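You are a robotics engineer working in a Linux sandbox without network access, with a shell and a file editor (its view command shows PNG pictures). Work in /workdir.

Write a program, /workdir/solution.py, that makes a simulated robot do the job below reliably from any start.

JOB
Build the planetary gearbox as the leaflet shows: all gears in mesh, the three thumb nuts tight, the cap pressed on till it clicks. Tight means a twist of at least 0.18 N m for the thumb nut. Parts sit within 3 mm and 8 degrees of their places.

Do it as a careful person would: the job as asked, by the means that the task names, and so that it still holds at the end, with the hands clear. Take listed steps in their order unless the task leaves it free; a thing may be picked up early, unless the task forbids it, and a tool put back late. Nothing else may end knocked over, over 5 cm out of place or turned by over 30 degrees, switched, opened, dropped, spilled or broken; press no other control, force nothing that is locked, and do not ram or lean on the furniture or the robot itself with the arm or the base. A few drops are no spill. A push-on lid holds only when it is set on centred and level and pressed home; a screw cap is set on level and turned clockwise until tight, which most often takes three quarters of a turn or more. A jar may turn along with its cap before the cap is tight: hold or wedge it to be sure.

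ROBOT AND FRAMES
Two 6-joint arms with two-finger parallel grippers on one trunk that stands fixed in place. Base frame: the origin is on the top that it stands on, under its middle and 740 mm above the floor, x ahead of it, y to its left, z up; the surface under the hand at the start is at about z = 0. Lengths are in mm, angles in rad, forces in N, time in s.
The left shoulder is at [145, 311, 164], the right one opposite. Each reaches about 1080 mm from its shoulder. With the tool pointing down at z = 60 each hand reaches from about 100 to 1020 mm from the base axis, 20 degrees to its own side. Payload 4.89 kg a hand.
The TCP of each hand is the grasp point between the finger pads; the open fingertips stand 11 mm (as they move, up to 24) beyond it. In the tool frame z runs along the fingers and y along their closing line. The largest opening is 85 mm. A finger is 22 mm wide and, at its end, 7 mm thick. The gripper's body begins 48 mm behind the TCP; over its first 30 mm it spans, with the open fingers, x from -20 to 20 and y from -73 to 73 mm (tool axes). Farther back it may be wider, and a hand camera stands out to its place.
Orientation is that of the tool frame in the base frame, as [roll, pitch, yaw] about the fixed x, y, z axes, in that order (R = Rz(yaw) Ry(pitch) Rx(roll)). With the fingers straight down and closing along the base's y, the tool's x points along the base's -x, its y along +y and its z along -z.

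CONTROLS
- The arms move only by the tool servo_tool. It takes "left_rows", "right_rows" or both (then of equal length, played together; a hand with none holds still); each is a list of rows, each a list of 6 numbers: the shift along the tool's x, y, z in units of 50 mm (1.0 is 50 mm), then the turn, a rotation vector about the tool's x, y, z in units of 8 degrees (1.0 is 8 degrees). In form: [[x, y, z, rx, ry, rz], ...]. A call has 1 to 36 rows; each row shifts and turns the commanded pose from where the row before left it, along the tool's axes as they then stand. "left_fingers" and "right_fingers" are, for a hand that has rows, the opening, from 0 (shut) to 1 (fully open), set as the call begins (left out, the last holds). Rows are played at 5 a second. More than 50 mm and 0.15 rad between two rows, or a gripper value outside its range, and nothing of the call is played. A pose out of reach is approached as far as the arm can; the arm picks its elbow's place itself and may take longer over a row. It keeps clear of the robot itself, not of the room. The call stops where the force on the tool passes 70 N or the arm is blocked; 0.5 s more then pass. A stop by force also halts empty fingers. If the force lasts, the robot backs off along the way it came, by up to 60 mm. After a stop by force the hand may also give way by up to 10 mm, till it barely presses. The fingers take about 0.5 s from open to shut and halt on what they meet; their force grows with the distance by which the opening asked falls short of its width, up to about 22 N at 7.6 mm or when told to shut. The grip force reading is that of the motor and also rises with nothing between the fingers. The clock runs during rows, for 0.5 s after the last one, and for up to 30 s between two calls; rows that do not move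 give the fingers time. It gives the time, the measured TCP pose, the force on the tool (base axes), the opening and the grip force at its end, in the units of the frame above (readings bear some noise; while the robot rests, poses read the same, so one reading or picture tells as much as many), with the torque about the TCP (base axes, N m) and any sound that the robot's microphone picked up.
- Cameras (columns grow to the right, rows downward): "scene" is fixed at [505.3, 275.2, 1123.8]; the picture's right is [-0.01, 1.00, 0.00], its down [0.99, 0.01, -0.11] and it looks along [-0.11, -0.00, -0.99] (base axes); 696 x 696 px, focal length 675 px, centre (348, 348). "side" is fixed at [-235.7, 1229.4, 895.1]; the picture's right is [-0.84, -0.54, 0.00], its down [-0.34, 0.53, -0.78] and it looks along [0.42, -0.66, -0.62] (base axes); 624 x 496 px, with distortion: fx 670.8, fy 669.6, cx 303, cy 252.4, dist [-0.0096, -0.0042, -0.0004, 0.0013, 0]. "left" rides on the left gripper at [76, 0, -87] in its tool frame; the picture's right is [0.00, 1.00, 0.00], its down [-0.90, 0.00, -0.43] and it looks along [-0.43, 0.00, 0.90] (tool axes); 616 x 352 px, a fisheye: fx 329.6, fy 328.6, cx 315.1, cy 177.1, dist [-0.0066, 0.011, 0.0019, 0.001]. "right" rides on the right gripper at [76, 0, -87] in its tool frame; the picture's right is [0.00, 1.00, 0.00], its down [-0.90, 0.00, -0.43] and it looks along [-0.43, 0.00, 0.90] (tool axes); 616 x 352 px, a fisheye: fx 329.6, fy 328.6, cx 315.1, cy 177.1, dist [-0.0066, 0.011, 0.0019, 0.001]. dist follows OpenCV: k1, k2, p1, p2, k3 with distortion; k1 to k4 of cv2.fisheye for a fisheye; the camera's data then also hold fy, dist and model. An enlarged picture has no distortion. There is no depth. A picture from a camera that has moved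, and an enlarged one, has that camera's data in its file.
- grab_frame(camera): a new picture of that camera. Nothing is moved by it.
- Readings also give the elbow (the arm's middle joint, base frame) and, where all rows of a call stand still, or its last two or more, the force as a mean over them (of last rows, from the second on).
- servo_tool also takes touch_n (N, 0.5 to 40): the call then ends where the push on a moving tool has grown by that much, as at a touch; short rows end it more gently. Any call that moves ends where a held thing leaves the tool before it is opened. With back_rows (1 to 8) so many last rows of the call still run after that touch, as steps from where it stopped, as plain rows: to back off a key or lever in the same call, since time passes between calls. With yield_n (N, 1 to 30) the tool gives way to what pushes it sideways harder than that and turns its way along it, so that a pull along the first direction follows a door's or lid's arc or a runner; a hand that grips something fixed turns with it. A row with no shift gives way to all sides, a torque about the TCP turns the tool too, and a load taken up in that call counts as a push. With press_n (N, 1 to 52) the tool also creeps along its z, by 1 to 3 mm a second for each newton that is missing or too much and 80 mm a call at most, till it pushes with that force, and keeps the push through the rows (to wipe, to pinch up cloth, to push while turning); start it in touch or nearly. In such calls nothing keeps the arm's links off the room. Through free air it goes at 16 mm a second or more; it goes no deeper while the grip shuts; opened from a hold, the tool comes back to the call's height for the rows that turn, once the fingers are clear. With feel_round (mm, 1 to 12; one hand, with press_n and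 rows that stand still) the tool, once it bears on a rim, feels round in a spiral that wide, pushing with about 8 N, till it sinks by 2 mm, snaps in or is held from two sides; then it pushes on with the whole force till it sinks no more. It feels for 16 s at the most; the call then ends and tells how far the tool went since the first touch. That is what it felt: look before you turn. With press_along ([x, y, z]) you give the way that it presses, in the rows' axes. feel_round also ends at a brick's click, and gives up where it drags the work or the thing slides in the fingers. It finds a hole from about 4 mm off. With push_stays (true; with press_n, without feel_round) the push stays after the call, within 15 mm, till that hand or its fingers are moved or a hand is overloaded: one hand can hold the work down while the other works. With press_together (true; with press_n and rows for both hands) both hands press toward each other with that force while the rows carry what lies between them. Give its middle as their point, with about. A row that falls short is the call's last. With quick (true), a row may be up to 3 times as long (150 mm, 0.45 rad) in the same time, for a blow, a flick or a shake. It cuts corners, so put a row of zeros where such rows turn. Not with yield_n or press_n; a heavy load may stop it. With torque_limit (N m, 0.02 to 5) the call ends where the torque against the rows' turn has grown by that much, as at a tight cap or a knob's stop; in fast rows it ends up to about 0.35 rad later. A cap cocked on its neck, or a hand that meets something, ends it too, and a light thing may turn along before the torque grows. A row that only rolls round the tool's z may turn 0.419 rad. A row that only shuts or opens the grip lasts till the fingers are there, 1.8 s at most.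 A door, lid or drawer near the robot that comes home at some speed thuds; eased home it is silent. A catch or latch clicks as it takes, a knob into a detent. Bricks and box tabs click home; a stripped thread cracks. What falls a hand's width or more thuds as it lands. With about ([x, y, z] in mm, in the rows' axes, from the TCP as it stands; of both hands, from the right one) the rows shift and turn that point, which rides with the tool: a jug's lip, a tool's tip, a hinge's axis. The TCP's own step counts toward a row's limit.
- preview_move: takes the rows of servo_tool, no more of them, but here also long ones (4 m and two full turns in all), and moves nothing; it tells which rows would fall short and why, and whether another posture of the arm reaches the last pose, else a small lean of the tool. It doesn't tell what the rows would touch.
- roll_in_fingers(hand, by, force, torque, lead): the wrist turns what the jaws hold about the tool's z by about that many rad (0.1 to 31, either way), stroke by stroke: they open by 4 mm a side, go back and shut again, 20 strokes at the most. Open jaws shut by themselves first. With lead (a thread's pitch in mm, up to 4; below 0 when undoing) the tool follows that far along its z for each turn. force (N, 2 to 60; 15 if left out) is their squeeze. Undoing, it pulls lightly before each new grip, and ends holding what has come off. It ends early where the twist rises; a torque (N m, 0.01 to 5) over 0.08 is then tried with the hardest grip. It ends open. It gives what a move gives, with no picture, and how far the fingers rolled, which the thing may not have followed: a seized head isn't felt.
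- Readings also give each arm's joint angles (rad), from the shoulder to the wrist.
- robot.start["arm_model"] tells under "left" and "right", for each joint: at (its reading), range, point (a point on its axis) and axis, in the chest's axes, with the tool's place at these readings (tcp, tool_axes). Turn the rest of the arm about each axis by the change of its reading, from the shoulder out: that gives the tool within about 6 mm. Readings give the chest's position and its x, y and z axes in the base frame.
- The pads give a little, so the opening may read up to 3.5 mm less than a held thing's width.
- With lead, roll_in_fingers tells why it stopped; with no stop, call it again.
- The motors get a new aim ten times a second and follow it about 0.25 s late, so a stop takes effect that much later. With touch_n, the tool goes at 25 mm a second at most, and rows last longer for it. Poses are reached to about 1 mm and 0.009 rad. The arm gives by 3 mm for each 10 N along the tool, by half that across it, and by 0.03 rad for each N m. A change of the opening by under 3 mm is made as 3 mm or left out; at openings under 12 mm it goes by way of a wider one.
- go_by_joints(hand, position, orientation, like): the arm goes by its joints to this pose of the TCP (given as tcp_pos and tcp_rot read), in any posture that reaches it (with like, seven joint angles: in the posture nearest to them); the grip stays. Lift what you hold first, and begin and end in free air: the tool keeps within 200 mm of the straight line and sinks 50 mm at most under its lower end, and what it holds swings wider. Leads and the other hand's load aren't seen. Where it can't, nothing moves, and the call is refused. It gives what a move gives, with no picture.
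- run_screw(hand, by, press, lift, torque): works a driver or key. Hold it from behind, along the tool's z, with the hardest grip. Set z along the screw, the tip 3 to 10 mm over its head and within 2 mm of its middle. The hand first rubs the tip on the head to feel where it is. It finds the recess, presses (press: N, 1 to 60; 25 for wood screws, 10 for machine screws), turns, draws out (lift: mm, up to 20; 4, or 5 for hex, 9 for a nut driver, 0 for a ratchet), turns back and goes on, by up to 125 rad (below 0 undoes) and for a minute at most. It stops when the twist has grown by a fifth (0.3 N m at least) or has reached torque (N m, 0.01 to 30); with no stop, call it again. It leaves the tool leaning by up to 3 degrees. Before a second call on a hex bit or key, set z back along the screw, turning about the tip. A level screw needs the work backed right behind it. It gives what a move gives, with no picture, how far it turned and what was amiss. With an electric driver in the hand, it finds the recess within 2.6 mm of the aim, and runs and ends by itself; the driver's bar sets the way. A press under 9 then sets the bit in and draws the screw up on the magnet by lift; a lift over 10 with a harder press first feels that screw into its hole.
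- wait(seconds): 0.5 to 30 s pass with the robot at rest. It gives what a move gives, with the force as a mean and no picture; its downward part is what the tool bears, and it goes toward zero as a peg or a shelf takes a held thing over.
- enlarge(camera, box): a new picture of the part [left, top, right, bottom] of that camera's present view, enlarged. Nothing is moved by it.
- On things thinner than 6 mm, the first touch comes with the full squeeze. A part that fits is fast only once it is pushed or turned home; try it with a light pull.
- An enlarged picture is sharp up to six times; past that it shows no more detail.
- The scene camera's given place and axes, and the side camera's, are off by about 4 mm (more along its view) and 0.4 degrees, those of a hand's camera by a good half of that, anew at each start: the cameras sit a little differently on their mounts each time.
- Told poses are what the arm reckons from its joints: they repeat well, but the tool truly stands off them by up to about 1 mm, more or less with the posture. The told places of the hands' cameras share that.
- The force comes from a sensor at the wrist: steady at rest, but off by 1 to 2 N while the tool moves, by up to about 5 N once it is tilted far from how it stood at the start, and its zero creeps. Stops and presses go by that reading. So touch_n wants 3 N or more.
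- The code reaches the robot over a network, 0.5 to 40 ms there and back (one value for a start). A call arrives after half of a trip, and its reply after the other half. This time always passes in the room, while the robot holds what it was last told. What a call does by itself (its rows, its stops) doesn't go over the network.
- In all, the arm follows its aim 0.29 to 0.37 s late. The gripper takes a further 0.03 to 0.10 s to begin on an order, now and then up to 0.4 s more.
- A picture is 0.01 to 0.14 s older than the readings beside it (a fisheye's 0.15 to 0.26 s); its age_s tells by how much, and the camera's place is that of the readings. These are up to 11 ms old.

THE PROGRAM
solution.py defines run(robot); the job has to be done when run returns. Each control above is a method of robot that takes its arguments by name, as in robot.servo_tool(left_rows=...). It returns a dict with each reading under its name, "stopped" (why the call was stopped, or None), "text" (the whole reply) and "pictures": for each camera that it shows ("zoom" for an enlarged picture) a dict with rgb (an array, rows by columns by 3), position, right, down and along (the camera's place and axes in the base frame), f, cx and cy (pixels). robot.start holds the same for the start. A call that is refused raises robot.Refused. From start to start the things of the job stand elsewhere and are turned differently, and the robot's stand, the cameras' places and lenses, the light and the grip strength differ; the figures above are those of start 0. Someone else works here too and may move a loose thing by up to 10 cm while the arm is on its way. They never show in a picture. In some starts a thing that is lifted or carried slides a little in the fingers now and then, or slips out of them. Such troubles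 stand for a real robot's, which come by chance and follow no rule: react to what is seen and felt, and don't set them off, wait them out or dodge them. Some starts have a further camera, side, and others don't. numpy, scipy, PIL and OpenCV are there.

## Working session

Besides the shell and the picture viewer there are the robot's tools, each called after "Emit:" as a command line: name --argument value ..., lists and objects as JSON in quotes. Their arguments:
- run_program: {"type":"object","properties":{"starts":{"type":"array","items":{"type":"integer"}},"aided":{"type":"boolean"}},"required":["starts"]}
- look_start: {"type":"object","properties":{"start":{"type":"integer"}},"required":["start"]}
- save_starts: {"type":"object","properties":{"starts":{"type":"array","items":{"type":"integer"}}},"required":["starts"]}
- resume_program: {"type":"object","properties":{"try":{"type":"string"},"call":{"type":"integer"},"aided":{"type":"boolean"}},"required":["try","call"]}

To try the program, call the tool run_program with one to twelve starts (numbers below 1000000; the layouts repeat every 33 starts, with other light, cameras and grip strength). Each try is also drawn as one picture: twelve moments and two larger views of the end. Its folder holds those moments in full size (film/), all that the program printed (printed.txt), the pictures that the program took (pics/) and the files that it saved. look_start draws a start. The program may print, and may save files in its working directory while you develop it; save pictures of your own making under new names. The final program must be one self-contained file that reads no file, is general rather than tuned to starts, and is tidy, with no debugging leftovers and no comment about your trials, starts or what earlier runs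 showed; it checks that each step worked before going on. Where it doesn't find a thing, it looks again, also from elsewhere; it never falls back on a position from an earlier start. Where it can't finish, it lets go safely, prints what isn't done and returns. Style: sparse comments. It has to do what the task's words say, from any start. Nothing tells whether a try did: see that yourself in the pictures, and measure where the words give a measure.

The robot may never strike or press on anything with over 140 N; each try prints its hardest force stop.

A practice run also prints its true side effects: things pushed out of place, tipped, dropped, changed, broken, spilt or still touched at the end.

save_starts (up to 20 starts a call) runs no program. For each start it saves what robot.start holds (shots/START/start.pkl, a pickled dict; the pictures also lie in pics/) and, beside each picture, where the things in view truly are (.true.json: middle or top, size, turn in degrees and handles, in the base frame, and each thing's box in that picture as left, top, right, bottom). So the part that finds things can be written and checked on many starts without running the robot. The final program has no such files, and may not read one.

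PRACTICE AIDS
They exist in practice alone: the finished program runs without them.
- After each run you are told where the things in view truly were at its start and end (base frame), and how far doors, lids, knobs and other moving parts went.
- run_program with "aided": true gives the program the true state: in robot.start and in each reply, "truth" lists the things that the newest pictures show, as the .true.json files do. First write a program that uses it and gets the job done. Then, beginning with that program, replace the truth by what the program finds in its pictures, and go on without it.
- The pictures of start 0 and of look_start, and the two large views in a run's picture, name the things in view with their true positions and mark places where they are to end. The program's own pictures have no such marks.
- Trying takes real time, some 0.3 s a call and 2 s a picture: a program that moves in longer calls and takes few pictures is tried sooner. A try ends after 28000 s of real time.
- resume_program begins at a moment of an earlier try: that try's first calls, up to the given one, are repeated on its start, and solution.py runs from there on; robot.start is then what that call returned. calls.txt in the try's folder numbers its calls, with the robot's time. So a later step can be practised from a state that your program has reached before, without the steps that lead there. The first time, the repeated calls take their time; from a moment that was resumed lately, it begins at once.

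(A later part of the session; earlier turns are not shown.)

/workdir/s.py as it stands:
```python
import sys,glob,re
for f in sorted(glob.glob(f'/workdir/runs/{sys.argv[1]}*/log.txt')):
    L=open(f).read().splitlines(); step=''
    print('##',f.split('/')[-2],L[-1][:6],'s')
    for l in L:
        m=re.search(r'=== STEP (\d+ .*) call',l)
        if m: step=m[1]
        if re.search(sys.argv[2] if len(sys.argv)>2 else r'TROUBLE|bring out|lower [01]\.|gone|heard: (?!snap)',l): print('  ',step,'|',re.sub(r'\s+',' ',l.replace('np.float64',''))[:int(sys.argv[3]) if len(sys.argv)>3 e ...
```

Emit:
run_program --starts '[0,2,3,4,5,6,7,8,9,10,11,12]'

```text
start 0: the program crashed; ended at 143 s after 96 calls; force stops 0; side effects: gb bearing1 is still touched; picture: runs/016_start0/film.png
truly, at the start (base frame, mm): gearbox base middle [307.0, 279.0, 54.0], turned -91.0 degrees; ring gear middle [224.0, 482.0, 12.0], turned -71.0 degrees; ring gear middle [160.0, 670.0, 12.0], turned 177.0 degrees; output carrier middle [455.0, 352.0, 24.0], turned -24.0 degrees; middle carrier middle [638.0, 72.0, 20.0], turned 86.0 degrees; planet gear middle [470.0, -8.0, 9.0], turned 37.0 degrees; planet gear middle [192.0, 209.0, 9.0], turned 7.0 degrees; planet gear middle [177.0, 295.0, 9.0], turned 50.0 degrees; planet gear middle [485.0, 160.0, 9.0], turned -180.0 degrees; planet gear middle [496.0, 93.0, 9.0], turned 148.0 degrees; planet gear middle [478.0, 252.0, 9.0], turned -109.0 degrees; sun gear middle [138.0, -66.0, 28.0], turned 55.0 degrees; gearbox lid middle [392.0, 495.0, 8.0], turned 171.0 degrees; ball bearing middle [356.0, 609.0, 4.0], turned -177.0 degrees; ball bearing middle [439.0, 605.0, 4.0], turned 7.0 degrees; gearbox crank middle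 [99.0, 161.0, 16.0], turned -12.0 degrees
truly, at the end (base frame, mm): gearbox base middle [307.0, 279.0, 54.0], turned -91.0 degrees; ring gear middle [224.0, 482.0, 12.0], turned -71.0 degrees; ring gear middle [160.0, 670.0, 12.0], turned 177.0 degrees; output carrier middle [455.0, 352.0, 24.0], turned -24.0 degrees; middle carrier middle [638.0, 72.0, 20.0], turned 86.0 degrees; planet gear middle [470.0, -8.0, 9.0], turned 37.0 degrees; planet gear middle [192.0, 209.0, 9.0], turned 7.0 degrees; planet gear middle [177.0, 295.0, 9.0], turned 50.0 degrees; planet gear middle [485.0, 160.0, 9.0], turned -180.0 degrees; planet gear middle [496.0, 93.0, 9.0], turned 148.0 degrees; planet gear middle [478.0, 252.0, 9.0], turned -109.0 degrees; sun gear middle [138.0, -66.0, 28.0], turned 55.0 degrees; gearbox lid middle [392.0, 495.0, 8.0], turned 171.0 degrees; ball bearing middle [399.0, 669.0, 4.0], turned -177.0 degrees; ball bearing middle [439.0, 605.0, 79.0], turned 8.0 degrees; gearbox crank middle [99.0, 161.0, 16.0], turned -12.0 degrees
Traceback (most recent call last):
  File "solution.py", line 1637, in run
    job.attempt(job.fit_part, step)
    ~~~~~~~~~~~^^^^^^^^^^^^^^^^^^^^
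  File "solution.py", line 1618, in attempt
    return task(*arguments)
  File "solution.py", line 1584, in fit_part
    arm = next((arm for arm in self.arms if arm.load), None) or self.fetch(step)
                                                                ~~~~~~~~~~^^^^^^
  File "solution.py", line 1467, in fetch
    self.bring_out(thing, min(self.arms, key=lambda arm: fitting[arm].min()))
    ~~~~~~~~~~~~~~^^^^^^^^^^^^^^^^^^^^^^^^^^^^^^^^^^^^^^^^^^^^^^^^^^^^^^^^^^^
  File "solution.py", line 1482, in bring_out
    self.put_down(arm, {arm, fitter})
    ~~~~~~~~~~~~~^^^^^^^^^^^^^^^^^^^^
  File "solution.py", line 1397, in put_down
    spots, cost = self.free_spots(thing, {arm, fitter})
                                         ^^^^^^^^^^^^^
TypeError: unhashable type: 'set'

start 2: the program crashed; ended at 122 s after 82 calls; force stops 0; side effects: gb bearing1 is still touched; picture: runs/016_start2/film.png
truly, at the start (base frame, mm): gearbox base middle [329.0, 64.0, 54.0], turned -83.0 degrees; ring gear middle [249.0, 267.0, 12.0], turned -85.0 degrees; ring gear middle [228.0, 445.0, 12.0], turned 124.0 degrees; output carrier middle [96.0, 46.0, 24.0], turned -82.0 degrees; middle carrier middle [238.0, -226.0, 20.0], turned 166.0 degrees; planet gear middle [203.0, -138.0, 9.0], turned 104.0 degrees; planet gear middle [185.0, 56.0, 9.0], turned -78.0 degrees; planet gear middle [456.0, 93.0, 9.0], turned -70.0 degrees; planet gear middle [476.0, 188.0, 9.0], turned -149.0 degrees; planet gear middle [257.0, -339.0, 9.0], turned 131.0 degrees; planet gear middle [432.0, -211.0, 9.0], turned -140.0 degrees; sun gear middle [338.0, -298.0, 28.0], turned 157.0 degrees; gearbox lid middle [417.0, 312.0, 8.0], turned -24.0 degrees; ball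 bearing middle [561.0, 462.0, 4.0], turned -110.0 degrees; ball bearing middle [453.0, 485.0, 4.0], turned 109.0 degrees; gearbox crank middle [275.0, -105.0, 16.0], turned 108.0 degrees
truly, at the end (base frame, mm): gearbox base middle [329.0, 64.0, 54.0], turned -83.0 degrees; ring gear middle [249.0, 267.0, 12.0], turned -85.0 degrees; ring gear middle [228.0, 445.0, 12.0], turned 124.0 degrees; output carrier middle [96.0, 46.0, 24.0], turned -82.0 degrees; middle carrier middle [238.0, -226.0, 20.0], turned 166.0 degrees; planet gear middle [203.0, -138.0, 9.0], turned 104.0 degrees; planet gear middle [185.0, 56.0, 9.0], turned -78.0 degrees; planet gear middle [456.0, 93.0, 9.0], turned -70.0 degrees; planet gear middle [476.0, 188.0, 9.0], turned -149.0 degrees; planet gear middle [257.0, -339.0, 9.0], turned 131.0 degrees; planet gear middle [432.0, -211.0, 9.0], turned -140.0 degrees; sun gear middle [338.0, -298.0, 28.0], turned 157.0 degrees; gearbox lid middle [417.0, 312.0, 8.0], turned -24.0 degrees; ball bearing middle [561.0, 462.0, 4.0], turned -110.0 degrees; ball bearing middle [454.0, 485.0, 79.0], turned 109.0 degrees; gearbox crank middle [275.0, -105.0, 16.0], turned 108.0 degrees
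Traceback (most recent call last):
  File "solution.py", line 1637, in run
    job.attempt(job.fit_part, step)
    ~~~~~~~~~~~^^^^^^^^^^^^^^^^^^^^
  File "solution.py", line 1618, in attempt
    return task(*arguments)
  File "solution.py", line 1584, in fit_part
    arm = next((arm for arm in self.arms if arm.load), None) or self.fetch(step)
                                                                ~~~~~~~~~~^^^^^^
  File "solution.py", line 1467, in fetch
    self.bring_out(thing, min(self.arms, key=lambda arm: fitting[arm].min()))
    ~~~~~~~~~~~~~~^^^^^^^^^^^^^^^^^^^^^^^^^^^^^^^^^^^^^^^^^^^^^^^^^^^^^^^^^^^
  File "solution.py", line 1482, in bring_out
    self.put_down(arm, {arm, fitter})
    ~~~~~~~~~~~~~^^^^^^^^^^^^^^^^^^^^
  File "solution.py", line 1397, in put_down
    spots, cost = self.free_spots(thing, {arm, fitter})
                                         ^^^^^^^^^^^^^
TypeError: unhashable type: 'set'

start 3: the program crashed; ended at 760 s after 407 calls; force stops 1, the hardest at 70 N; side effects: gb lid is still touched; picture: runs/016_start3/film.png
truly, at the start (base frame, mm): gearbox base middle [410.0, -6.0, 54.0], turned 21.0 degrees; ring gear middle [145.0, 111.0, 12.0], turned 33.0 degrees; ring gear middle [365.0, 326.0, 12.0], turned 153.0 degrees; output carrier middle [467.0, -175.0, 24.0], turned 60.0 degrees; middle carrier middle [357.0, -288.0, 20.0], turned 101.0 degrees; planet gear middle [254.0, -112.0, 9.0], turned -74.0 degrees; planet gear middle [108.0, -132.0, 9.0], turned -84.0 degrees; planet gear middle [38.0, -213.0, 9.0], turned 125.0 degrees; planet gear middle [430.0, -275.0, 9.0], turned -103.0 degrees; planet gear middle [165.0, -246.0, 9.0], turned 31.0 degrees; planet gear middle [245.0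, -24.0, 9.0], turned -32.0 degrees; sun gear middle [260.0, -170.0, 28.0], turned 106.0 degrees; gearbox lid middle [629.0, 354.0, 8.0], turned -109.0 degrees; ball bearing middle [433.0, 183.0, 4.0], turned 71.0 degrees; ball bearing middle [318.0, 190.0, 4.0], turned -84.0 degrees; gearbox crank middle [229.0, -339.0, 16.0], turned -152.0 degrees
truly, at the end (base frame, mm): gearbox base middle [410.0, -5.0, 54.0], turned 23.0 degrees; ring gear middle [409.0, -4.0, 59.0], turned 23.0 degrees; ring gear middle [409.0, -4.0, 83.0], turned 23.0 degrees; output carrier middle [404.0, -10.0, 45.0], turned -98.0 degrees; middle carrier middle [414.0, -18.0, 72.0], turned 19.0 degrees; planet gear middle [430.0, 13.0, 61.0], turned 100.0 degrees; planet gear middle [423.0, -38.0, 61.0], turned 9.0 degrees; planet gear middle [383.0, -5.0, 85.0], turned 105.0 degrees; planet gear middle [382.0, -6.0, 61.0], turned -141.0 degrees; planet gear middle [421.0, -39.0, 85.0], turned 136.0 degrees; planet gear middle [431.0, 12.0, 85.0], turned -12.0 degrees; sun gear middle [412.0, -11.0, 104.0], turned 36.0 degrees; gearbox lid middle [630.0, 337.0, 82.0], turned -105.0 degrees; ball bearing middle [433.0, 183.0, 4.0], turned 71.0 degrees; ball bearing middle [412.0, -10.0, 43.0], turned 92.0 degrees; gearbox crank middle [229.0, -339.0, 16.0], turned -152.0 degrees
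Traceback (most recent call last):
  File "solution.py", line 1637, in run
    job.attempt(job.fit_part, step)
    ~~~~~~~~~~~^^^^^^^^^^^^^^^^^^^^
  File "solution.py", line 1618, in attempt
    return task(*arguments)
  File "solution.py", line 1584, in fit_part
    arm = next((arm for arm in self.arms if arm.load), None) or self.fetch(step)
                                                                ~~~~~~~~~~^^^^^^
  File "solution.py", line 1467, in fetch
    self.bring_out(thing, min(self.arms, key=lambda arm: fitting[arm].min()))
    ~~~~~~~~~~~~~~^^^^^^^^^^^^^^^^^^^^^^^^^^^^^^^^^^^^^^^^^^^^^^^^^^^^^^^^^^^
  File "solution.py", line 1482, in bring_out
    self.put_down(arm, {arm, fitter})
    ~~~~~~~~~~~~~^^^^^^^^^^^^^^^^^^^^
  File "solution.py", line 1397, in put_down
    spots, cost = self.free_spots(thing, {arm, fitter})
                                         ^^^^^^^^^^^^^
TypeError: unhashable type: 'set'

start 4: the program crashed; ended at 126 s after 86 calls; force stops 0; side effects: gb bearing0 is still touched; picture: runs/016_start4/film.png
truly, at the start (base frame, mm): gearbox base middle [317.0, 18.0, 54.0], turned -92.0 degrees; ring gear middle [182.0, 213.0, 12.0], turned -153.0 degrees; ring gear middle [256.0, 408.0, 12.0], turned -164.0 degrees; output carrier middle [421.0, 166.0, 24.0], turned 60.0 degrees; middle carrier middle [434.0, -182.0, 20.0], turned -174.0 degrees; planet gear middle [436.0, 62.0, 9.0], turned -79.0 degrees; planet gear middle [323.0, -343.0, 9.0], turned 175.0 degrees; planet gear middle [461.0, -68.0, 9.0], turned -25.0 degrees; planet gear middle [244.0, -222.0, 9.0], turned 126.0 degrees; planet gear middle [323.0, -186.0, 9.0], turned -20.0 degrees; planet gear middle [530.0, -195.0, 9.0],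 turned 3.0 degrees; sun gear middle [81.0, -152.0, 28.0], turned 62.0 degrees; gearbox lid middle [414.0, 294.0, 8.0], turned 89.0 degrees; ball bearing middle [380.0, 421.0, 4.0], turned -55.0 degrees; ball bearing middle [552.0, 360.0, 4.0], turned 152.0 degrees; gearbox crank middle [168.0, -366.0, 16.0], turned -109.0 degrees
truly, at the end (base frame, mm): gearbox base middle [317.0, 18.0, 54.0], turned -92.0 degrees; ring gear middle [182.0, 213.0, 12.0], turned -153.0 degrees; ring gear middle [256.0, 408.0, 12.0], turned -164.0 degrees; output carrier middle [421.0, 166.0, 24.0], turned 60.0 degrees; middle carrier middle [434.0, -182.0, 20.0], turned -174.0 degrees; planet gear middle [436.0, 62.0, 9.0], turned -79.0 degrees; planet gear middle [323.0, -343.0, 9.0], turned 175.0 degrees; planet gear middle [461.0, -68.0, 9.0], turned -25.0 degrees; planet gear middle [244.0, -222.0, 9.0], turned 126.0 degrees; planet gear middle [323.0, -186.0, 9.0], turned -20.0 degrees; planet gear middle [530.0, -195.0, 9.0], turned 3.0 degrees; sun gear middle [81.0, -152.0, 28.0], turned 62.0 degrees; gearbox lid middle [414.0, 294.0, 8.0], turned 89.0 degrees; ball bearing middle [381.0, 420.0, 79.0], turned -55.0 degrees; ball bearing middle [552.0, 360.0, 4.0], turned 152.0 degrees; gearbox crank middle [168.0, -366.0, 16.0], turned -109.0 degrees
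Traceback (most recent call last):
  File "solution.py", line 1637, in run
    job.attempt(job.fit_part, step)
    ~~~~~~~~~~~^^^^^^^^^^^^^^^^^^^^
  File "solution.py", line 1618, in attempt
    return task(*arguments)
  File "solution.py", line 1584, in fit_part
    arm = next((arm for arm in self.arms if arm.load), None) or self.fetch(step)
                                                                ~~~~~~~~~~^^^^^^
  File "solution.py", line 1467, in fetch
    self.bring_out(thing, min(self.arms, key=lambda arm: fitting[arm].min()))
    ~~~~~~~~~~~~~~^^^^^^^^^^^^^^^^^^^^^^^^^^^^^^^^^^^^^^^^^^^^^^^^^^^^^^^^^^^
  File "solution.py", line 1482, in bring_out
    self.put_down(arm, {arm, fitter})
    ~~~~~~~~~~~~~^^^^^^^^^^^^^^^^^^^^
  File "solution.py", line 1397, in put_down
    spots, cost = self.free_spots(thing, {arm, fitter})
                                         ^^^^^^^^^^^^^
TypeError: unhashable type: 'set'

start 5: the program crashed; ended at 128 s after 97 calls; force stops 0; side effects: gb bearing1 is still touched; picture: runs/016_start5/film.png
truly, at the start (base frame, mm): gearbox base middle [270.0, 50.0, 54.0], turned -90.0 degrees; ring gear middle [199.0, 220.0, 12.0], turned 26.0 degrees; ring gear middle [258.0, 408.0, 12.0], turned -32.0 degrees; output carrier middle [118.0, 67.0, 24.0], turned -94.0 degrees; middle carrier middle [324.0, -237.0, 20.0], turned -89.0 degrees; planet gear middle [327.0, -312.0, 9.0], turned -12.0 degrees; planet gear middle [89.0, -18.0, 9.0], turned 149.0 degrees; planet gear middle [265.0, -330.0, 9.0], turned 40.0 degrees; planet gear middle [385.0, 114.0, 9.0], turned -67.0 degrees; planet gear middle [161.0, -77.0, 9.0], turned -77.0 degrees; planet gear middle [193.0, -198.0, 9.0], turned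 130.0 degrees; sun gear middle [285.0, -427.0, 28.0], turned 77.0 degrees; gearbox lid middle [375.0, 263.0, 8.0], turned 0.0 degrees; ball bearing middle [513.0, 469.0, 4.0], turned 6.0 degrees; ball bearing middle [489.0, 407.0, 4.0], turned 28.0 degrees; gearbox crank middle [275.0, -69.0, 16.0], turned -163.0 degrees
truly, at the end (base frame, mm): gearbox base middle [270.0, 50.0, 54.0], turned -90.0 degrees; ring gear middle [199.0, 220.0, 12.0], turned 26.0 degrees; ring gear middle [258.0, 408.0, 12.0], turned -32.0 degrees; output carrier middle [118.0, 67.0, 24.0], turned -94.0 degrees; middle carrier middle [324.0, -237.0, 20.0], turned -89.0 degrees; planet gear middle [327.0, -312.0, 9.0], turned -12.0 degrees; planet gear middle [89.0, -18.0, 9.0], turned 149.0 degrees; planet gear middle [265.0, -330.0, 9.0], turned 40.0 degrees; planet gear middle [385.0, 114.0, 9.0], turned -67.0 degrees; planet gear middle [161.0, -77.0, 9.0], turned -77.0 degrees; planet gear middle [193.0, -198.0, 9.0], turned 130.0 degrees; sun gear middle [285.0, -427.0, 28.0], turned 77.0 degrees; gearbox lid middle [375.0, 263.0, 8.0], turned 0.0 degrees; ball bearing middle [513.0, 469.0, 4.0], turned 6.0 degrees; ball bearing middle [488.0, 408.0, 80.0], turned 28.0 degrees; gearbox crank middle [275.0, -69.0, 16.0], turned -163.0 degrees
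Traceback (most recent call last):
  File "solution.py", line 1637, in run
    job.attempt(job.fit_part, step)
    ~~~~~~~~~~~^^^^^^^^^^^^^^^^^^^^
  File "solution.py", line 1618, in attempt
    return task(*arguments)
  File "solution.py", line 1584, in fit_part
    arm = next((arm for arm in self.arms if arm.load), None) or self.fetch(step)
                                                                ~~~~~~~~~~^^^^^^
  File "solution.py", line 1467, in fetch
    self.bring_out(thing, min(self.arms, key=lambda arm: fitting[arm].min()))
    ~~~~~~~~~~~~~~^^^^^^^^^^^^^^^^^^^^^^^^^^^^^^^^^^^^^^^^^^^^^^^^^^^^^^^^^^^
  File "solution.py", line 1482, in bring_out
    self.put_down(arm, {arm, fitter})
    ~~~~~~~~~~~~~^^^^^^^^^^^^^^^^^^^^
  File "solution.py", line 1397, in put_down
    spots, cost = self.free_spots(thing, {arm, fitter})
                                         ^^^^^^^^^^^^^
TypeError: unhashable type: 'set'

start 6: the program ran to its end; ended at 225 s after 162 calls; force stops 0; side effects: gb ring0 is still touched; picture: runs/016_start6/film.png
truly, at the start (base frame, mm): gearbox base middle [312.0, -97.0, 54.0], turned 94.0 degrees; ring gear middle [143.0, 33.0, 12.0], turned -3.0 degrees; ring gear middle [620.0, 226.0, 12.0], turned -97.0 degrees; output carrier middle [396.0, -296.0, 24.0], turned 176.0 degrees; middle carrier middle [404.0, -579.0, 20.0], turned 107.0 degrees; planet gear middle [173.0, -104.0, 9.0], turned -119.0 degrees; planet gear middle [364.0, -381.0, 9.0], turned 8.0 degrees; planet gear middle [225.0, -230.0, 9.0], turned -138.0 degrees; planet gear middle [445.0, -414.0, 9.0], turned 92.0 degrees; planet gear middle [297.0, -390.0, 9.0], turned -60.0 degrees; planet gear middle [540.0, -453.0, 9.0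], turned -118.0 degrees; sun gear middle [302.0, -272.0, 28.0], turned 112.0 degrees; gearbox lid middle [354.0, 93.0, 8.0], turned -43.0 degrees; ball bearing middle [244.0, 280.0, 4.0], turned -161.0 degrees; ball bearing middle [265.0, 221.0, 4.0], turned -95.0 degrees; gearbox crank middle [471.0, -358.0, 16.0], turned -175.0 degrees
truly, at the end (base frame, mm): gearbox base middle [312.0, -97.0, 54.0], turned 94.0 degrees; ring gear middle [322.0, -89.0, 165.0], turned -28.0 degrees; ring gear middle [620.0, 226.0, 12.0], turned -97.0 degrees; output carrier middle [313.0, -90.0, 45.0], turned -146.0 degrees; middle carrier middle [404.0, -579.0, 20.0], turned 107.0 degrees; planet gear middle [173.0, -104.0, 9.0], turned -119.0 degrees; planet gear middle [364.0, -381.0, 9.0], turned 8.0 degrees; planet gear middle [225.0, -230.0, 9.0], turned -138.0 degrees; planet gear middle [445.0, -414.0, 9.0], turned 92.0 degrees; planet gear middle [297.0, -390.0, 9.0], turned -60.0 degrees; planet gear middle [540.0, -453.0, 9.0], turned -118.0 degrees; sun gear middle [302.0, -272.0, 28.0], turned 112.0 degrees; gearbox lid middle [354.0, 93.0, 8.0], turned -43.0 degrees; ball bearing middle [244.0, 280.0, 4.0], turned -161.0 degrees; ball bearing middle [318.0, -96.0, 43.0], turned -32.0 degrees; gearbox crank middle [471.0, -358.0, 16.0], turned -175.0 degrees
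Stopped because the ring does not sit in the fingers as it did. Not fitted: ring, planet, planet, planet, middle carrier, ring, planet, planet, planet, sun, lid, bearing, nut, nut, nut, crank, cap

start 7: the program crashed; ended at 633 s after 368 calls; force stops 0; side effects: gb lid is still touched; picture: runs/016_start7/film.png
truly, at the start (base frame, mm): gearbox base middle [374.0, 18.0, 54.0], turned -77.0 degrees; ring gear middle [170.0, 184.0, 12.0], turned -10.0 degrees; ring gear middle [303.0, 355.0, 12.0], turned 166.0 degrees; output carrier middle [588.0, -298.0, 24.0], turned -23.0 degrees; middle carrier middle [312.0, -420.0, 20.0], turned -83.0 degrees; planet gear middle [401.0, -260.0, 9.0], turned -165.0 degrees; planet gear middle [179.0, 52.0, 9.0], turned 114.0 degrees; planet gear middle [104.0, -68.0, 9.0], turned -4.0 degrees; planet gear middle [224.0, -156.0, 9.0], turned 165.0 degrees; planet gear middle [453.0, -396.0, 9.0], turned -58.0 degrees; planet gear middle [232.0, -95.0, 9.0], turned 117.0 degrees; sun gear middle [192.0, -286.0, 28.0], turned 117.0 degrees; gearbox lid middle [574.0, 344.0, 8.0], turned 149.0 degrees; ball bearing middle [436.0, 201.0, 4.0], turned -55.0 degrees; ball bearing middle [296.0, 176.0, 4.0], turned 113.0 degrees; gearbox crank middle [40.0, -129.0, 16.0], turned -121.0 degrees
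truly, at the end (base frame, mm): gearbox base middle [374.0, 18.0, 54.0], turned -77.0 degrees; ring gear middle [376.0, 19.0, 83.0], turned -77.0 degrees; ring gear middle [364.0, 22.0, 59.0], turned 43.0 degrees; output carrier middle [372.0, 25.0, 45.0], turned 164.0 degrees; middle carrier middle [375.0, 12.0, 72.0], turned 47.0 degrees; planet gear middle [392.0, -3.0, 85.0], turned -70.0 degrees; planet gear middle [378.0, 46.0, 61.0], turned -33.0 degrees; planet gear middle [341.0, 10.0, 61.0], turned -95.0 degrees; planet gear middle [390.0, -4.0, 61.0], turned -126.0 degrees; planet gear middle [377.0, 47.0, 85.0], turned 21.0 degrees; planet gear middle [341.0, 9.0, 85.0], turned 140.0 degrees; sun gear middle [370.0, 18.0, 104.0], turned 178.0 degrees; gearbox lid middle [573.0, 345.0, 83.0], turned 149.0 degrees; ball bearing middle [436.0, 201.0, 4.0], turned -55.0 degrees; ball bearing middle [369.0, 17.0, 43.0], turned -174.0 degrees; gearbox crank middle [40.0, -129.0, 16.0], turned -121.0 degrees
Traceback (most recent call last):
  File "solution.py", line 1637, in run
    job.attempt(job.fit_part, step)
    ~~~~~~~~~~~^^^^^^^^^^^^^^^^^^^^
  File "solution.py", line 1618, in attempt
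    return task(*arguments)
  File "solution.py", line 1584, in fit_part
    arm = next((arm for arm in self.arms if arm.load), None) or self.fetch(step)
                                                                ~~~~~~~~~~^^^^^^
  File "solution.py", line 1467, in fetch
    self.bring_out(thing, min(self.arms, key=lambda arm: fitting[arm].min()))
    ~~~~~~~~~~~~~~^^^^^^^^^^^^^^^^^^^^^^^^^^^^^^^^^^^^^^^^^^^^^^^^^^^^^^^^^^^
  File "solution.py", line 1482, in bring_out
    self.put_down(arm, {arm, fitter})
    ~~~~~~~~~~~~~^^^^^^^^^^^^^^^^^^^^
  File "solution.py", line 1397, in put_down
    spots, cost = self.free_spots(thing, {arm, fitter})
                                         ^^^^^^^^^^^^^
TypeError: unhashable type: 'set'

start 8: the program crashed; ended at 542 s after 310 calls; force stops 1, the hardest at 70 N; side effects: gb planet2 is still touched; picture: runs/016_start8/film.png
truly, at the start (base frame, mm): gearbox base middle [216.0, -38.0, 54.0], turned -85.0 degrees; ring gear middle [192.0, 135.0, 12.0], turned -90.0 degrees; ring gear middle [0.0, 228.0, 12.0], turned 173.0 degrees; output carrier middle [213.0, -333.0, 24.0], turned 94.0 degrees; middle carrier middle [332.0, -286.0, 20.0], turned -107.0 degrees; planet gear middle [186.0, -205.0, 9.0], turned -5.0 degrees; planet gear middle [287.0, -513.0, 9.0], turned -82.0 degrees; planet gear middle [218.0, -459.0, 9.0], turned -98.0 degrees; planet gear middle [64.0, 102.0, 9.0], turned 153.0 degrees; planet gear middle [251.0, -156.0, 9.0], turned -123.0 degrees; planet gear middle [55.0, -166.0, 9.0], turned 63.0 degrees; sun gear middle [408.0, -175.0, 28.0], turned -137.0 degrees; gearbox lid middle [366.0, 185.0, 8.0], turned -5.0 degrees; ball bearing middle [319.0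, 366.0, 4.0], turned -120.0 degrees; ball bearing middle [435.0, 325.0, 4.0], turned 140.0 degrees; gearbox crank middle [99.0, -297.0, 16.0], turned -38.0 degrees
truly, at the end (base frame, mm): gearbox base middle [216.0, -37.0, 54.0], turned -85.0 degrees; ring gear middle [218.0, -38.0, 59.0], turned -85.0 degrees; ring gear middle [218.0, -37.0, 83.0], turned -85.0 degrees; output carrier middle [215.0, -31.0, 45.0], turned 155.0 degrees; middle carrier middle [215.0, -31.0, 72.0], turned 156.0 degrees; planet gear middle [229.0, -62.0, 85.0], turned 78.0 degrees; planet gear middle [224.0, -10.0, 85.0], turned 109.0 degrees; planet gear middle [218.0, -459.0, 84.0], turned -98.0 degrees; planet gear middle [229.0, -62.0, 61.0], turned -100.0 degrees; planet gear middle [182.0, -40.0, 61.0], turned 172.0 degrees; sun gear middle [408.0, -175.0, 28.0], turned -137.0 degrees; gearbox lid middle [366.0, 185.0, 8.0], turned -5.0 degrees; ball bearing middle [319.0, 366.0, 4.0], turned -120.0 degrees; ball bearing middle [211.0, -38.0, 43.0], turned 25.0 degrees; gearbox crank middle [99.0, -297.0, 16.0], turned -38.0 degrees; thumb nut middle [116.0, -156.0, 9.0], turned -75.0 degrees
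Traceback (most recent call last):
  File "solution.py", line 1637, in run
    job.attempt(job.fit_part, step)
    ~~~~~~~~~~~^^^^^^^^^^^^^^^^^^^^
  File "solution.py", line 1618, in attempt
    return task(*arguments)
  File "solution.py", line 1584, in fit_part
    arm = next((arm for arm in self.arms if arm.load), None) or self.fetch(step)
                                                                ~~~~~~~~~~^^^^^^
  File "solution.py", line 1467, in fetch
    self.bring_out(thing, min(self.arms, key=lambda arm: fitting[arm].min()))
    ~~~~~~~~~~~~~~^^^^^^^^^^^^^^^^^^^^^^^^^^^^^^^^^^^^^^^^^^^^^^^^^^^^^^^^^^^
  File "solution.py", line 1482, in bring_out
    self.put_down(arm, {arm, fitter})
    ~~~~~~~~~~~~~^^^^^^^^^^^^^^^^^^^^
  File "solution.py", line 1397, in put_down
    spots, cost = self.free_spots(thing, {arm, fitter})
                                         ^^^^^^^^^^^^^
TypeError: unhashable type: 'set'

start 9: the program crashed; ended at 124 s after 89 calls; force stops 0; side effects: gb bearing0 is still touched; picture: runs/016_start9/film.png
truly, at the start (base frame, mm): gearbox base middle [311.0, 199.0, 54.0], turned -93.0 degrees; ring gear middle [216.0, 376.0, 12.0], turned 9.0 degrees; ring gear middle [189.0, 559.0, 12.0], turned 132.0 degrees; output carrier middle [481.0, 7.0, 24.0], turned 114.0 degrees; middle carrier middle [474.0, 107.0, 20.0], turned 10.0 degrees; planet gear middle [273.0, 53.0, 9.0], turned 105.0 degrees; planet gear middle [155.0, 202.0, 9.0], turned 164.0 degrees; planet gear middle [285.0, -119.0, 9.0], turned -98.0 degrees; planet gear middle [358.0, -29.0, 9.0], turned -110.0 degrees; planet gear middle [131.0, 116.0, 9.0], turned 81.0 degrees; planet gear middle [406.0, -112.0, 9.0], turned 152.0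 degrees; sun gear middle [512.0, -96.0, 28.0], turned -116.0 degrees; gearbox lid middle [393.0, 420.0, 8.0], turned -66.0 degrees; ball bearing middle [386.0, 567.0, 4.0], turned 51.0 degrees; ball bearing middle [633.0, 474.0, 4.0], turned -121.0 degrees; gearbox crank middle [165.0, -82.0, 16.0], turned -150.0 degrees
truly, at the end (base frame, mm): gearbox base middle [311.0, 199.0, 54.0], turned -93.0 degrees; ring gear middle [216.0, 376.0, 12.0], turned 9.0 degrees; ring gear middle [189.0, 559.0, 12.0], turned 132.0 degrees; output carrier middle [481.0, 7.0, 24.0], turned 114.0 degrees; middle carrier middle [474.0, 107.0, 20.0], turned 10.0 degrees; planet gear middle [273.0, 53.0, 9.0], turned 105.0 degrees; planet gear middle [155.0, 202.0, 9.0], turned 164.0 degrees; planet gear middle [285.0, -119.0, 9.0], turned -98.0 degrees; planet gear middle [358.0, -29.0, 9.0], turned -110.0 degrees; planet gear middle [131.0, 116.0, 9.0], turned 81.0 degrees; planet gear middle [406.0, -112.0, 9.0], turned 152.0 degrees; sun gear middle [512.0, -96.0, 28.0], turned -116.0 degrees; gearbox lid middle [393.0, 420.0, 8.0], turned -66.0 degrees; ball bearing middle [386.0, 567.0, 79.0], turned 52.0 degrees; ball bearing middle [633.0, 474.0, 4.0], turned -121.0 degrees; gearbox crank middle [165.0, -82.0, 16.0], turned -150.0 degrees
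Traceback (most recent call last):
  File "solution.py", line 1637, in run
    job.attempt(job.fit_part, step)
    ~~~~~~~~~~~^^^^^^^^^^^^^^^^^^^^
  File "solution.py", line 1618, in attempt
    return task(*arguments)
  File "solution.py", line 1584, in fit_part
    arm = next((arm for arm in self.arms if arm.load), None) or self.fetch(step)
                                                                ~~~~~~~~~~^^^^^^
  File "solution.py", line 1467, in fetch
    self.bring_out(thing, min(self.arms, key=lambda arm: fitting[arm].min()))
    ~~~~~~~~~~~~~~^^^^^^^^^^^^^^^^^^^^^^^^^^^^^^^^^^^^^^^^^^^^^^^^^^^^^^^^^^^
  File "solution.py", line 1482, in bring_out
    self.put_down(arm, {arm, fitter})
    ~~~~~~~~~~~~~^^^^^^^^^^^^^^^^^^^^
  File "solution.py", line 1397, in put_down
    spots, cost = self.free_spots(thing, {arm, fitter})
                                         ^^^^^^^^^^^^^
TypeError: unhashable type: 'set'

start 10: the program crashed; ended at 128 s after 91 calls; force stops 0; side effects: gb bearing0 is still touched; picture: runs/016_start10/film.png
truly, at the start (base frame, mm): gearbox base middle [320.0, 298.0, 54.0], turned -91.0 degrees; ring gear middle [292.0, 485.0, 12.0], turned -90.0 degrees; ring gear middle [127.0, 640.0, 12.0], turned 29.0 degrees; output carrier middle [165.0, 277.0, 24.0], turned -140.0 degrees; middle carrier middle [346.0, -139.0, 20.0], turned -173.0 degrees; planet gear middle [433.0, 7.0, 9.0], turned -9.0 degrees; planet gear middle [274.0, 156.0, 9.0], turned 92.0 degrees; planet gear middle [64.0, -68.0, 9.0], turned -146.0 degrees; planet gear middle [295.0, 79.0, 9.0], turned -146.0 degrees; planet gear middle [206.0, -155.0, 9.0], turned 170.0 degrees; planet gear middle [201.0, 146.0, 9.0], turned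 -16.0 degrees; sun gear middle [552.0, -50.0, 28.0], turned -176.0 degrees; gearbox lid middle [448.0, 521.0, 8.0], turned -30.0 degrees; ball bearing middle [181.0, 444.0, 4.0], turned -19.0 degrees; ball bearing middle [405.0, 684.0, 4.0], turned 120.0 degrees; gearbox crank middle [446.0, 207.0, 16.0], turned -34.0 degrees
truly, at the end (base frame, mm): gearbox base middle [320.0, 298.0, 54.0], turned -91.0 degrees; ring gear middle [292.0, 485.0, 12.0], turned -90.0 degrees; ring gear middle [127.0, 640.0, 12.0], turned 29.0 degrees; output carrier middle [165.0, 277.0, 24.0], turned -140.0 degrees; middle carrier middle [346.0, -139.0, 20.0], turned -173.0 degrees; planet gear middle [433.0, 7.0, 9.0], turned -9.0 degrees; planet gear middle [274.0, 156.0, 9.0], turned 92.0 degrees; planet gear middle [64.0, -68.0, 9.0], turned -146.0 degrees; planet gear middle [295.0, 79.0, 9.0], turned -146.0 degrees; planet gear middle [206.0, -155.0, 9.0], turned 170.0 degrees; planet gear middle [201.0, 146.0, 9.0], turned -16.0 degrees; sun gear middle [552.0, -50.0, 28.0], turned -176.0 degrees; gearbox lid middle [448.0, 521.0, 8.0], turned -30.0 degrees; ball bearing middle [181.0, 444.0, 79.0], turned -18.0 degrees; ball bearing middle [405.0, 684.0, 4.0], turned 120.0 degrees; gearbox crank middle [446.0, 207.0, 16.0], turned -34.0 degrees
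Traceback (most recent call last):
  File "solution.py", line 1637, in run
    job.attempt(job.fit_part, step)
    ~~~~~~~~~~~^^^^^^^^^^^^^^^^^^^^
  File "solution.py", line 1618, in attempt
    return task(*arguments)
  File "solution.py", line 1584, in fit_part
    arm = next((arm for arm in self.arms if arm.load), None) or self.fetch(step)
                                                                ~~~~~~~~~~^^^^^^
  File "solution.py", line 1467, in fetch
    self.bring_out(thing, min(self.arms, key=lambda arm: fitting[arm].min()))
    ~~~~~~~~~~~~~~^^^^^^^^^^^^^^^^^^^^^^^^^^^^^^^^^^^^^^^^^^^^^^^^^^^^^^^^^^^
  File "solution.py", line 1482, in bring_out
    self.put_down(arm, {arm, fitter})
    ~~~~~~~~~~~~~^^^^^^^^^^^^^^^^^^^^
  File "solution.py", line 1397, in put_down
    spots, cost = self.free_spots(thing, {arm, fitter})
                                         ^^^^^^^^^^^^^
TypeError: unhashable type: 'set'

start 11: the program crashed; ended at 557 s after 304 calls; force stops 0; side effects: gb planet5 is still touched; picture: runs/016_start11/film.png
truly, at the start (base frame, mm): gearbox base middle [167.0, -37.0, 54.0], turned -7.0 degrees; ring gear middle [259.0, 123.0, 12.0], turned -91.0 degrees; ring gear middle [205.0, 289.0, 12.0], turned -35.0 degrees; output carrier middle [314.0, -168.0, 29.0], turned -150.0 degrees; middle carrier middle [484.0, -419.0, 20.0], turned -178.0 degrees; planet gear middle [436.0, -184.0, 9.0], turned 94.0 degrees; planet gear middle [193.0, -352.0, 9.0], turned -59.0 degrees; planet gear middle [336.0, -494.0, 9.0], turned -148.0 degrees; planet gear middle [412.0, -362.0, 9.0], turned 94.0 degrees; planet gear middle [24.0, -242.0, 9.0], turned -39.0 degrees; planet gear middle [152.0, -530.0, 9.0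], turned -58.0 degrees; sun gear middle [45.0, -146.0, 28.0], turned 123.0 degrees; gearbox lid middle [354.0, -21.0, 8.0], turned 87.0 degrees; ball bearing middle [366.0, 316.0, 4.0], turned 144.0 degrees; ball bearing middle [419.0, 242.0, 4.0], turned -39.0 degrees; gearbox crank middle [205.0, -259.0, 16.0], turned 86.0 degrees
truly, at the end (base frame, mm): gearbox base middle [167.0, -37.0, 54.0], turned -7.0 degrees; ring gear middle [172.0, -46.0, 59.0], turned -127.0 degrees; ring gear middle [167.0, -35.0, 83.0], turned -7.0 degrees; output carrier middle [165.0, -49.0, 45.0], turned -7.0 degrees; middle carrier middle [165.0, -49.0, 72.0], turned -8.0 degrees; planet gear middle [142.0, -24.0, 61.0], turned 9.0 degrees; planet gear middle [193.0, -30.0, 85.0], turned 132.0 degrees; planet gear middle [162.0, -71.0, 61.0], turned 71.0 degrees; planet gear middle [193.0, -30.0, 61.0], turned 99.0 degrees; planet gear middle [161.0, -72.0, 85.0], turned 15.0 degrees; planet gear middle [152.0, -530.0, 84.0], turned -58.0 degrees; sun gear middle [45.0, -146.0, 28.0], turned 123.0 degrees; gearbox lid middle [354.0, -21.0, 8.0], turned 87.0 degrees; ball bearing middle [366.0, 316.0, 4.0], turned 144.0 degrees; ball bearing middle [166.0, -42.0, 43.0], turned -75.0 degrees; gearbox crank middle [205.0, -259.0, 16.0], turned 86.0 degrees
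Traceback (most recent call last):
  File "solution.py", line 1637, in run
    job.attempt(job.fit_part, step)
    ~~~~~~~~~~~^^^^^^^^^^^^^^^^^^^^
  File "solution.py", line 1618, in attempt
    return task(*arguments)
  File "solution.py", line 1584, in fit_part
    arm = next((arm for arm in self.arms if arm.load), None) or self.fetch(step)
                                                                ~~~~~~~~~~^^^^^^
  File "solution.py", line 1467, in fetch
    self.bring_out(thing, min(self.arms, key=lambda arm: fitting[arm].min()))
    ~~~~~~~~~~~~~~^^^^^^^^^^^^^^^^^^^^^^^^^^^^^^^^^^^^^^^^^^^^^^^^^^^^^^^^^^^
  File "solution.py", line 1482, in bring_out
    self.put_down(arm, {arm, fitter})
    ~~~~~~~~~~~~~^^^^^^^^^^^^^^^^^^^^
  File "solution.py", line 1397, in put_down
    spots, cost = self.free_spots(thing, {arm, fitter})
                                         ^^^^^^^^^^^^^
TypeError: unhashable type: 'set'

start 12: the program ran to its end; ended at 1206 s after 643 calls; force stops 0; side effects: none; picture: runs/016_start12/film.png
truly, at the start (base frame, mm): gearbox base middle [242.0, 178.0, 54.0], turned -89.0 degrees; ring gear middle [517.0, 431.0, 12.0], turned -165.0 degrees; ring gear middle [313.0, 457.0, 12.0], turned -41.0 degrees; output carrier middle [368.0, -50.0, 30.0], turned -90.0 degrees; middle carrier middle [458.0, -235.0, 20.0], turned 80.0 degrees; planet gear middle [248.0, -246.0, 9.0], turned 153.0 degrees; planet gear middle [329.0, -368.0, 9.0], turned 46.0 degrees; planet gear middle [408.0, -327.0, 9.0], turned 16.0 degrees; planet gear middle [135.0, -120.0, 9.0], turned -124.0 degrees; planet gear middle [360.0, -149.0, 9.0], turned 16.0 degrees; planet gear middle [135.0, -254.0, 9.0], turned -169.0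 degrees; sun gear middle [270.0, -59.0, 28.0], turned -78.0 degrees; gearbox lid middle [407.0, 123.0, 8.0], turned 100.0 degrees; ball bearing middle [399.0, 234.0, 4.0], turned -146.0 degrees; ball bearing middle [482.0, 308.0, 4.0], turned 57.0 degrees; gearbox crank middle [226.0, -365.0, 16.0], turned -63.0 degrees
truly, at the end (base frame, mm): gearbox base middle [240.0, 177.0, 54.0], turned -92.0 degrees; ring gear middle [232.0, 171.0, 83.0], turned 148.0 degrees; ring gear middle [232.0, 172.0, 59.0], turned 148.0 degrees; output carrier middle [239.0, 170.0, 45.0], turned 28.0 degrees; middle carrier middle [228.0, 177.0, 72.0], turned -95.0 degrees; planet gear middle [206.0, 179.0, 85.0], turned -42.0 degrees; planet gear middle [249.0, 151.0, 61.0], turned -46.0 degrees; planet gear middle [248.0, 150.0, 85.0], turned 107.0 degrees; planet gear middle [206.0, 179.0, 61.0], turned -168.0 degrees; planet gear middle [252.0, 202.0, 61.0], turned 163.0 degrees; planet gear middle [252.0, 201.0, 85.0], turned 49.0 degrees; sun gear middle [236.0, 176.0, 104.0], turned 166.0 degrees; gearbox lid middle [242.0, 176.0, 102.0], turned -92.0 degrees; ball bearing middle [236.0, 177.0, 43.0], turned 75.0 degrees; ball bearing middle [236.0, 177.0, 109.0], turned 177.0 degrees; gearbox crank middle [240.0, 160.0, 128.0], turned -78.0 degrees
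```

```bash
cd /workdir; python3 s.py 016
```

```text
## 016_start0   417  s
   0 bearing |  382 TROUBLE the bearing is not where it was seen
   0 bearing |  387 bring out bearing left 0.28 [32. -0. 0.]
## 016_start10   392  s
   0 bearing |  347 bring out bearing left 0.43 [ 0. 48. -0.]
## 016_start11  1189  s
   10 planet |  1155 bring out planet right 0.2 [16. 27.71 -0. ]
## 016_start12  2571  s
   0 bearing |  382 lower 0.8 left [0.02 0.39 0.04]
   5 planet |  767 play left 36 {} [290.7 74.6 140.9] err [ 33.83 -110.35 -15.66] F [ 0.5 0.1 -0.7] w 0.0 stopped in row 25 (left hand): the held thing left the too
   5 planet |  767 TROUBLE the left arm did not get there: stopped in row 25 (left hand): the held thing left the tool; the commanded pose is now the measured one
   13 bearing |  1435 lower 0.8 left [ 0.59 -0.35 0.95]
   13 bearing |  1460 pushed [-0.51 -0.17 0.33] heard: thud
   17 crank |  2414 TROUBLE the fingers missed the crank
   17 crank |  2434 TROUBLE the crank is not where it was seen
   18 cap |  2563 pushed [ 1.08 -0.62 0.29] heard: thudheard: snap
## 016_start2   360  s
   0 bearing |  319 bring out bearing left 0.27 [30.91 -8.28 0. ]
## 016_start3  1487  s
    |  141 gone nut [ 567.76 -277.21 -2.17]
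   1 output carrier |  523 lower 0.8 left [0.05 0.58 0.27]
   5 planet |  863 lower 0.8 left [0.2 0.7 4.67]
   5 planet |  886 lower 1.2 left [-0. 0. 3.17]
   5 planet |  909 lower 1.8 left [-0.4 0. -0.13]
   7 ring |  1037 TROUBLE the left arm did not get there: stopped in row 6 (left hand): the held thing left the tool; the commanded pose is now the measured one
   8 planet |  1181 lower 0.8 left [ 0.47 -0.1 -0.17]
   9 planet |  1233 play left 32 {} [ 185.5 -124.3 135.7] err [-197.23 -116.59 -32.4 ] F [-0.5 0.4 -0.2] w 0.0 stopped in row 14 (left hand): the held thing left th
   9 planet |  1233 TROUBLE the left arm did not get there: stopped in row 14 (left hand): the held thing left the tool; the commanded pose is now the measured one
   12 lid |  1445 bring out lid left 0.69 [12.42 46.36 -0. ]
   12 lid |  1450 TROUBLE the left arm cannot work there
   12 lid |  1452 bring out lid right 0.72 [ -0. -32. 0.]
   12 lid |  1465 TROUBLE the lid has been moved
   12 lid |  1468 bring out lid right 0.97 [ -8.28 -30.91 0. ]
## 016_start4   345  s
   0 bearing |  302 bring out bearing left 0.1 [15.45 -4.14 0. ]
## 016_start5   374  s
   0 bearing |  330 bring out bearing left 0.18 [ 8. -13.86 0. ]
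## 016_start6   569  s
   1 output carrier |  412 gone cap [ 92.43 -308.96 0.95]
   2 ring |  517 TROUBLE the ring does not sit in the fingers as it did
   2 ring |  525 TROUBLE the ring does not sit in the fingers as it did
   2 ring |  535 TROUBLE the ring does not sit in the fingers as it did
   2 ring |  542 TROUBLE the ring does not sit in the fingers as it did
   2 ring |  550 TROUBLE the ring does not sit in the fingers as it did
   2 ring |  557 TROUBLE the ring does not sit in the fingers as it did
   2 ring |  566 TROUBLE the ring does not sit in the fingers as it did
## 016_start7  1281  s
    |  154 gone nut [ 345.36 -227.63 -0.01]
   0 bearing |  390 lower 0.8 left [0.31 0.04 1.11]
   0 bearing |  400 lower 1.2 left [0.61 0.24 1.11]
   0 bearing |  411 lower 1.8 left [ 0.71 -0.36 1.21]
   0 bearing |  411 TROUBLE the bearing did not go in
   3 planet |  640 gone cap [ 238.64 -221.23 -3.68]
   12 lid |  1251 bring out lid left 0.33 [ 16. -27.71 0. ]
## 016_start8  1201  s
   9 planet |  1139 lower 0.8 left [ 0.4 1.02 -0.21]
   10 planet |  1169 bring out planet right 0.2 [-8.28 30.91 0. ]
## 016_start9   378  s
   0 bearing |  334 bring out bearing left 0.29 [32. -0. 0.]
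```

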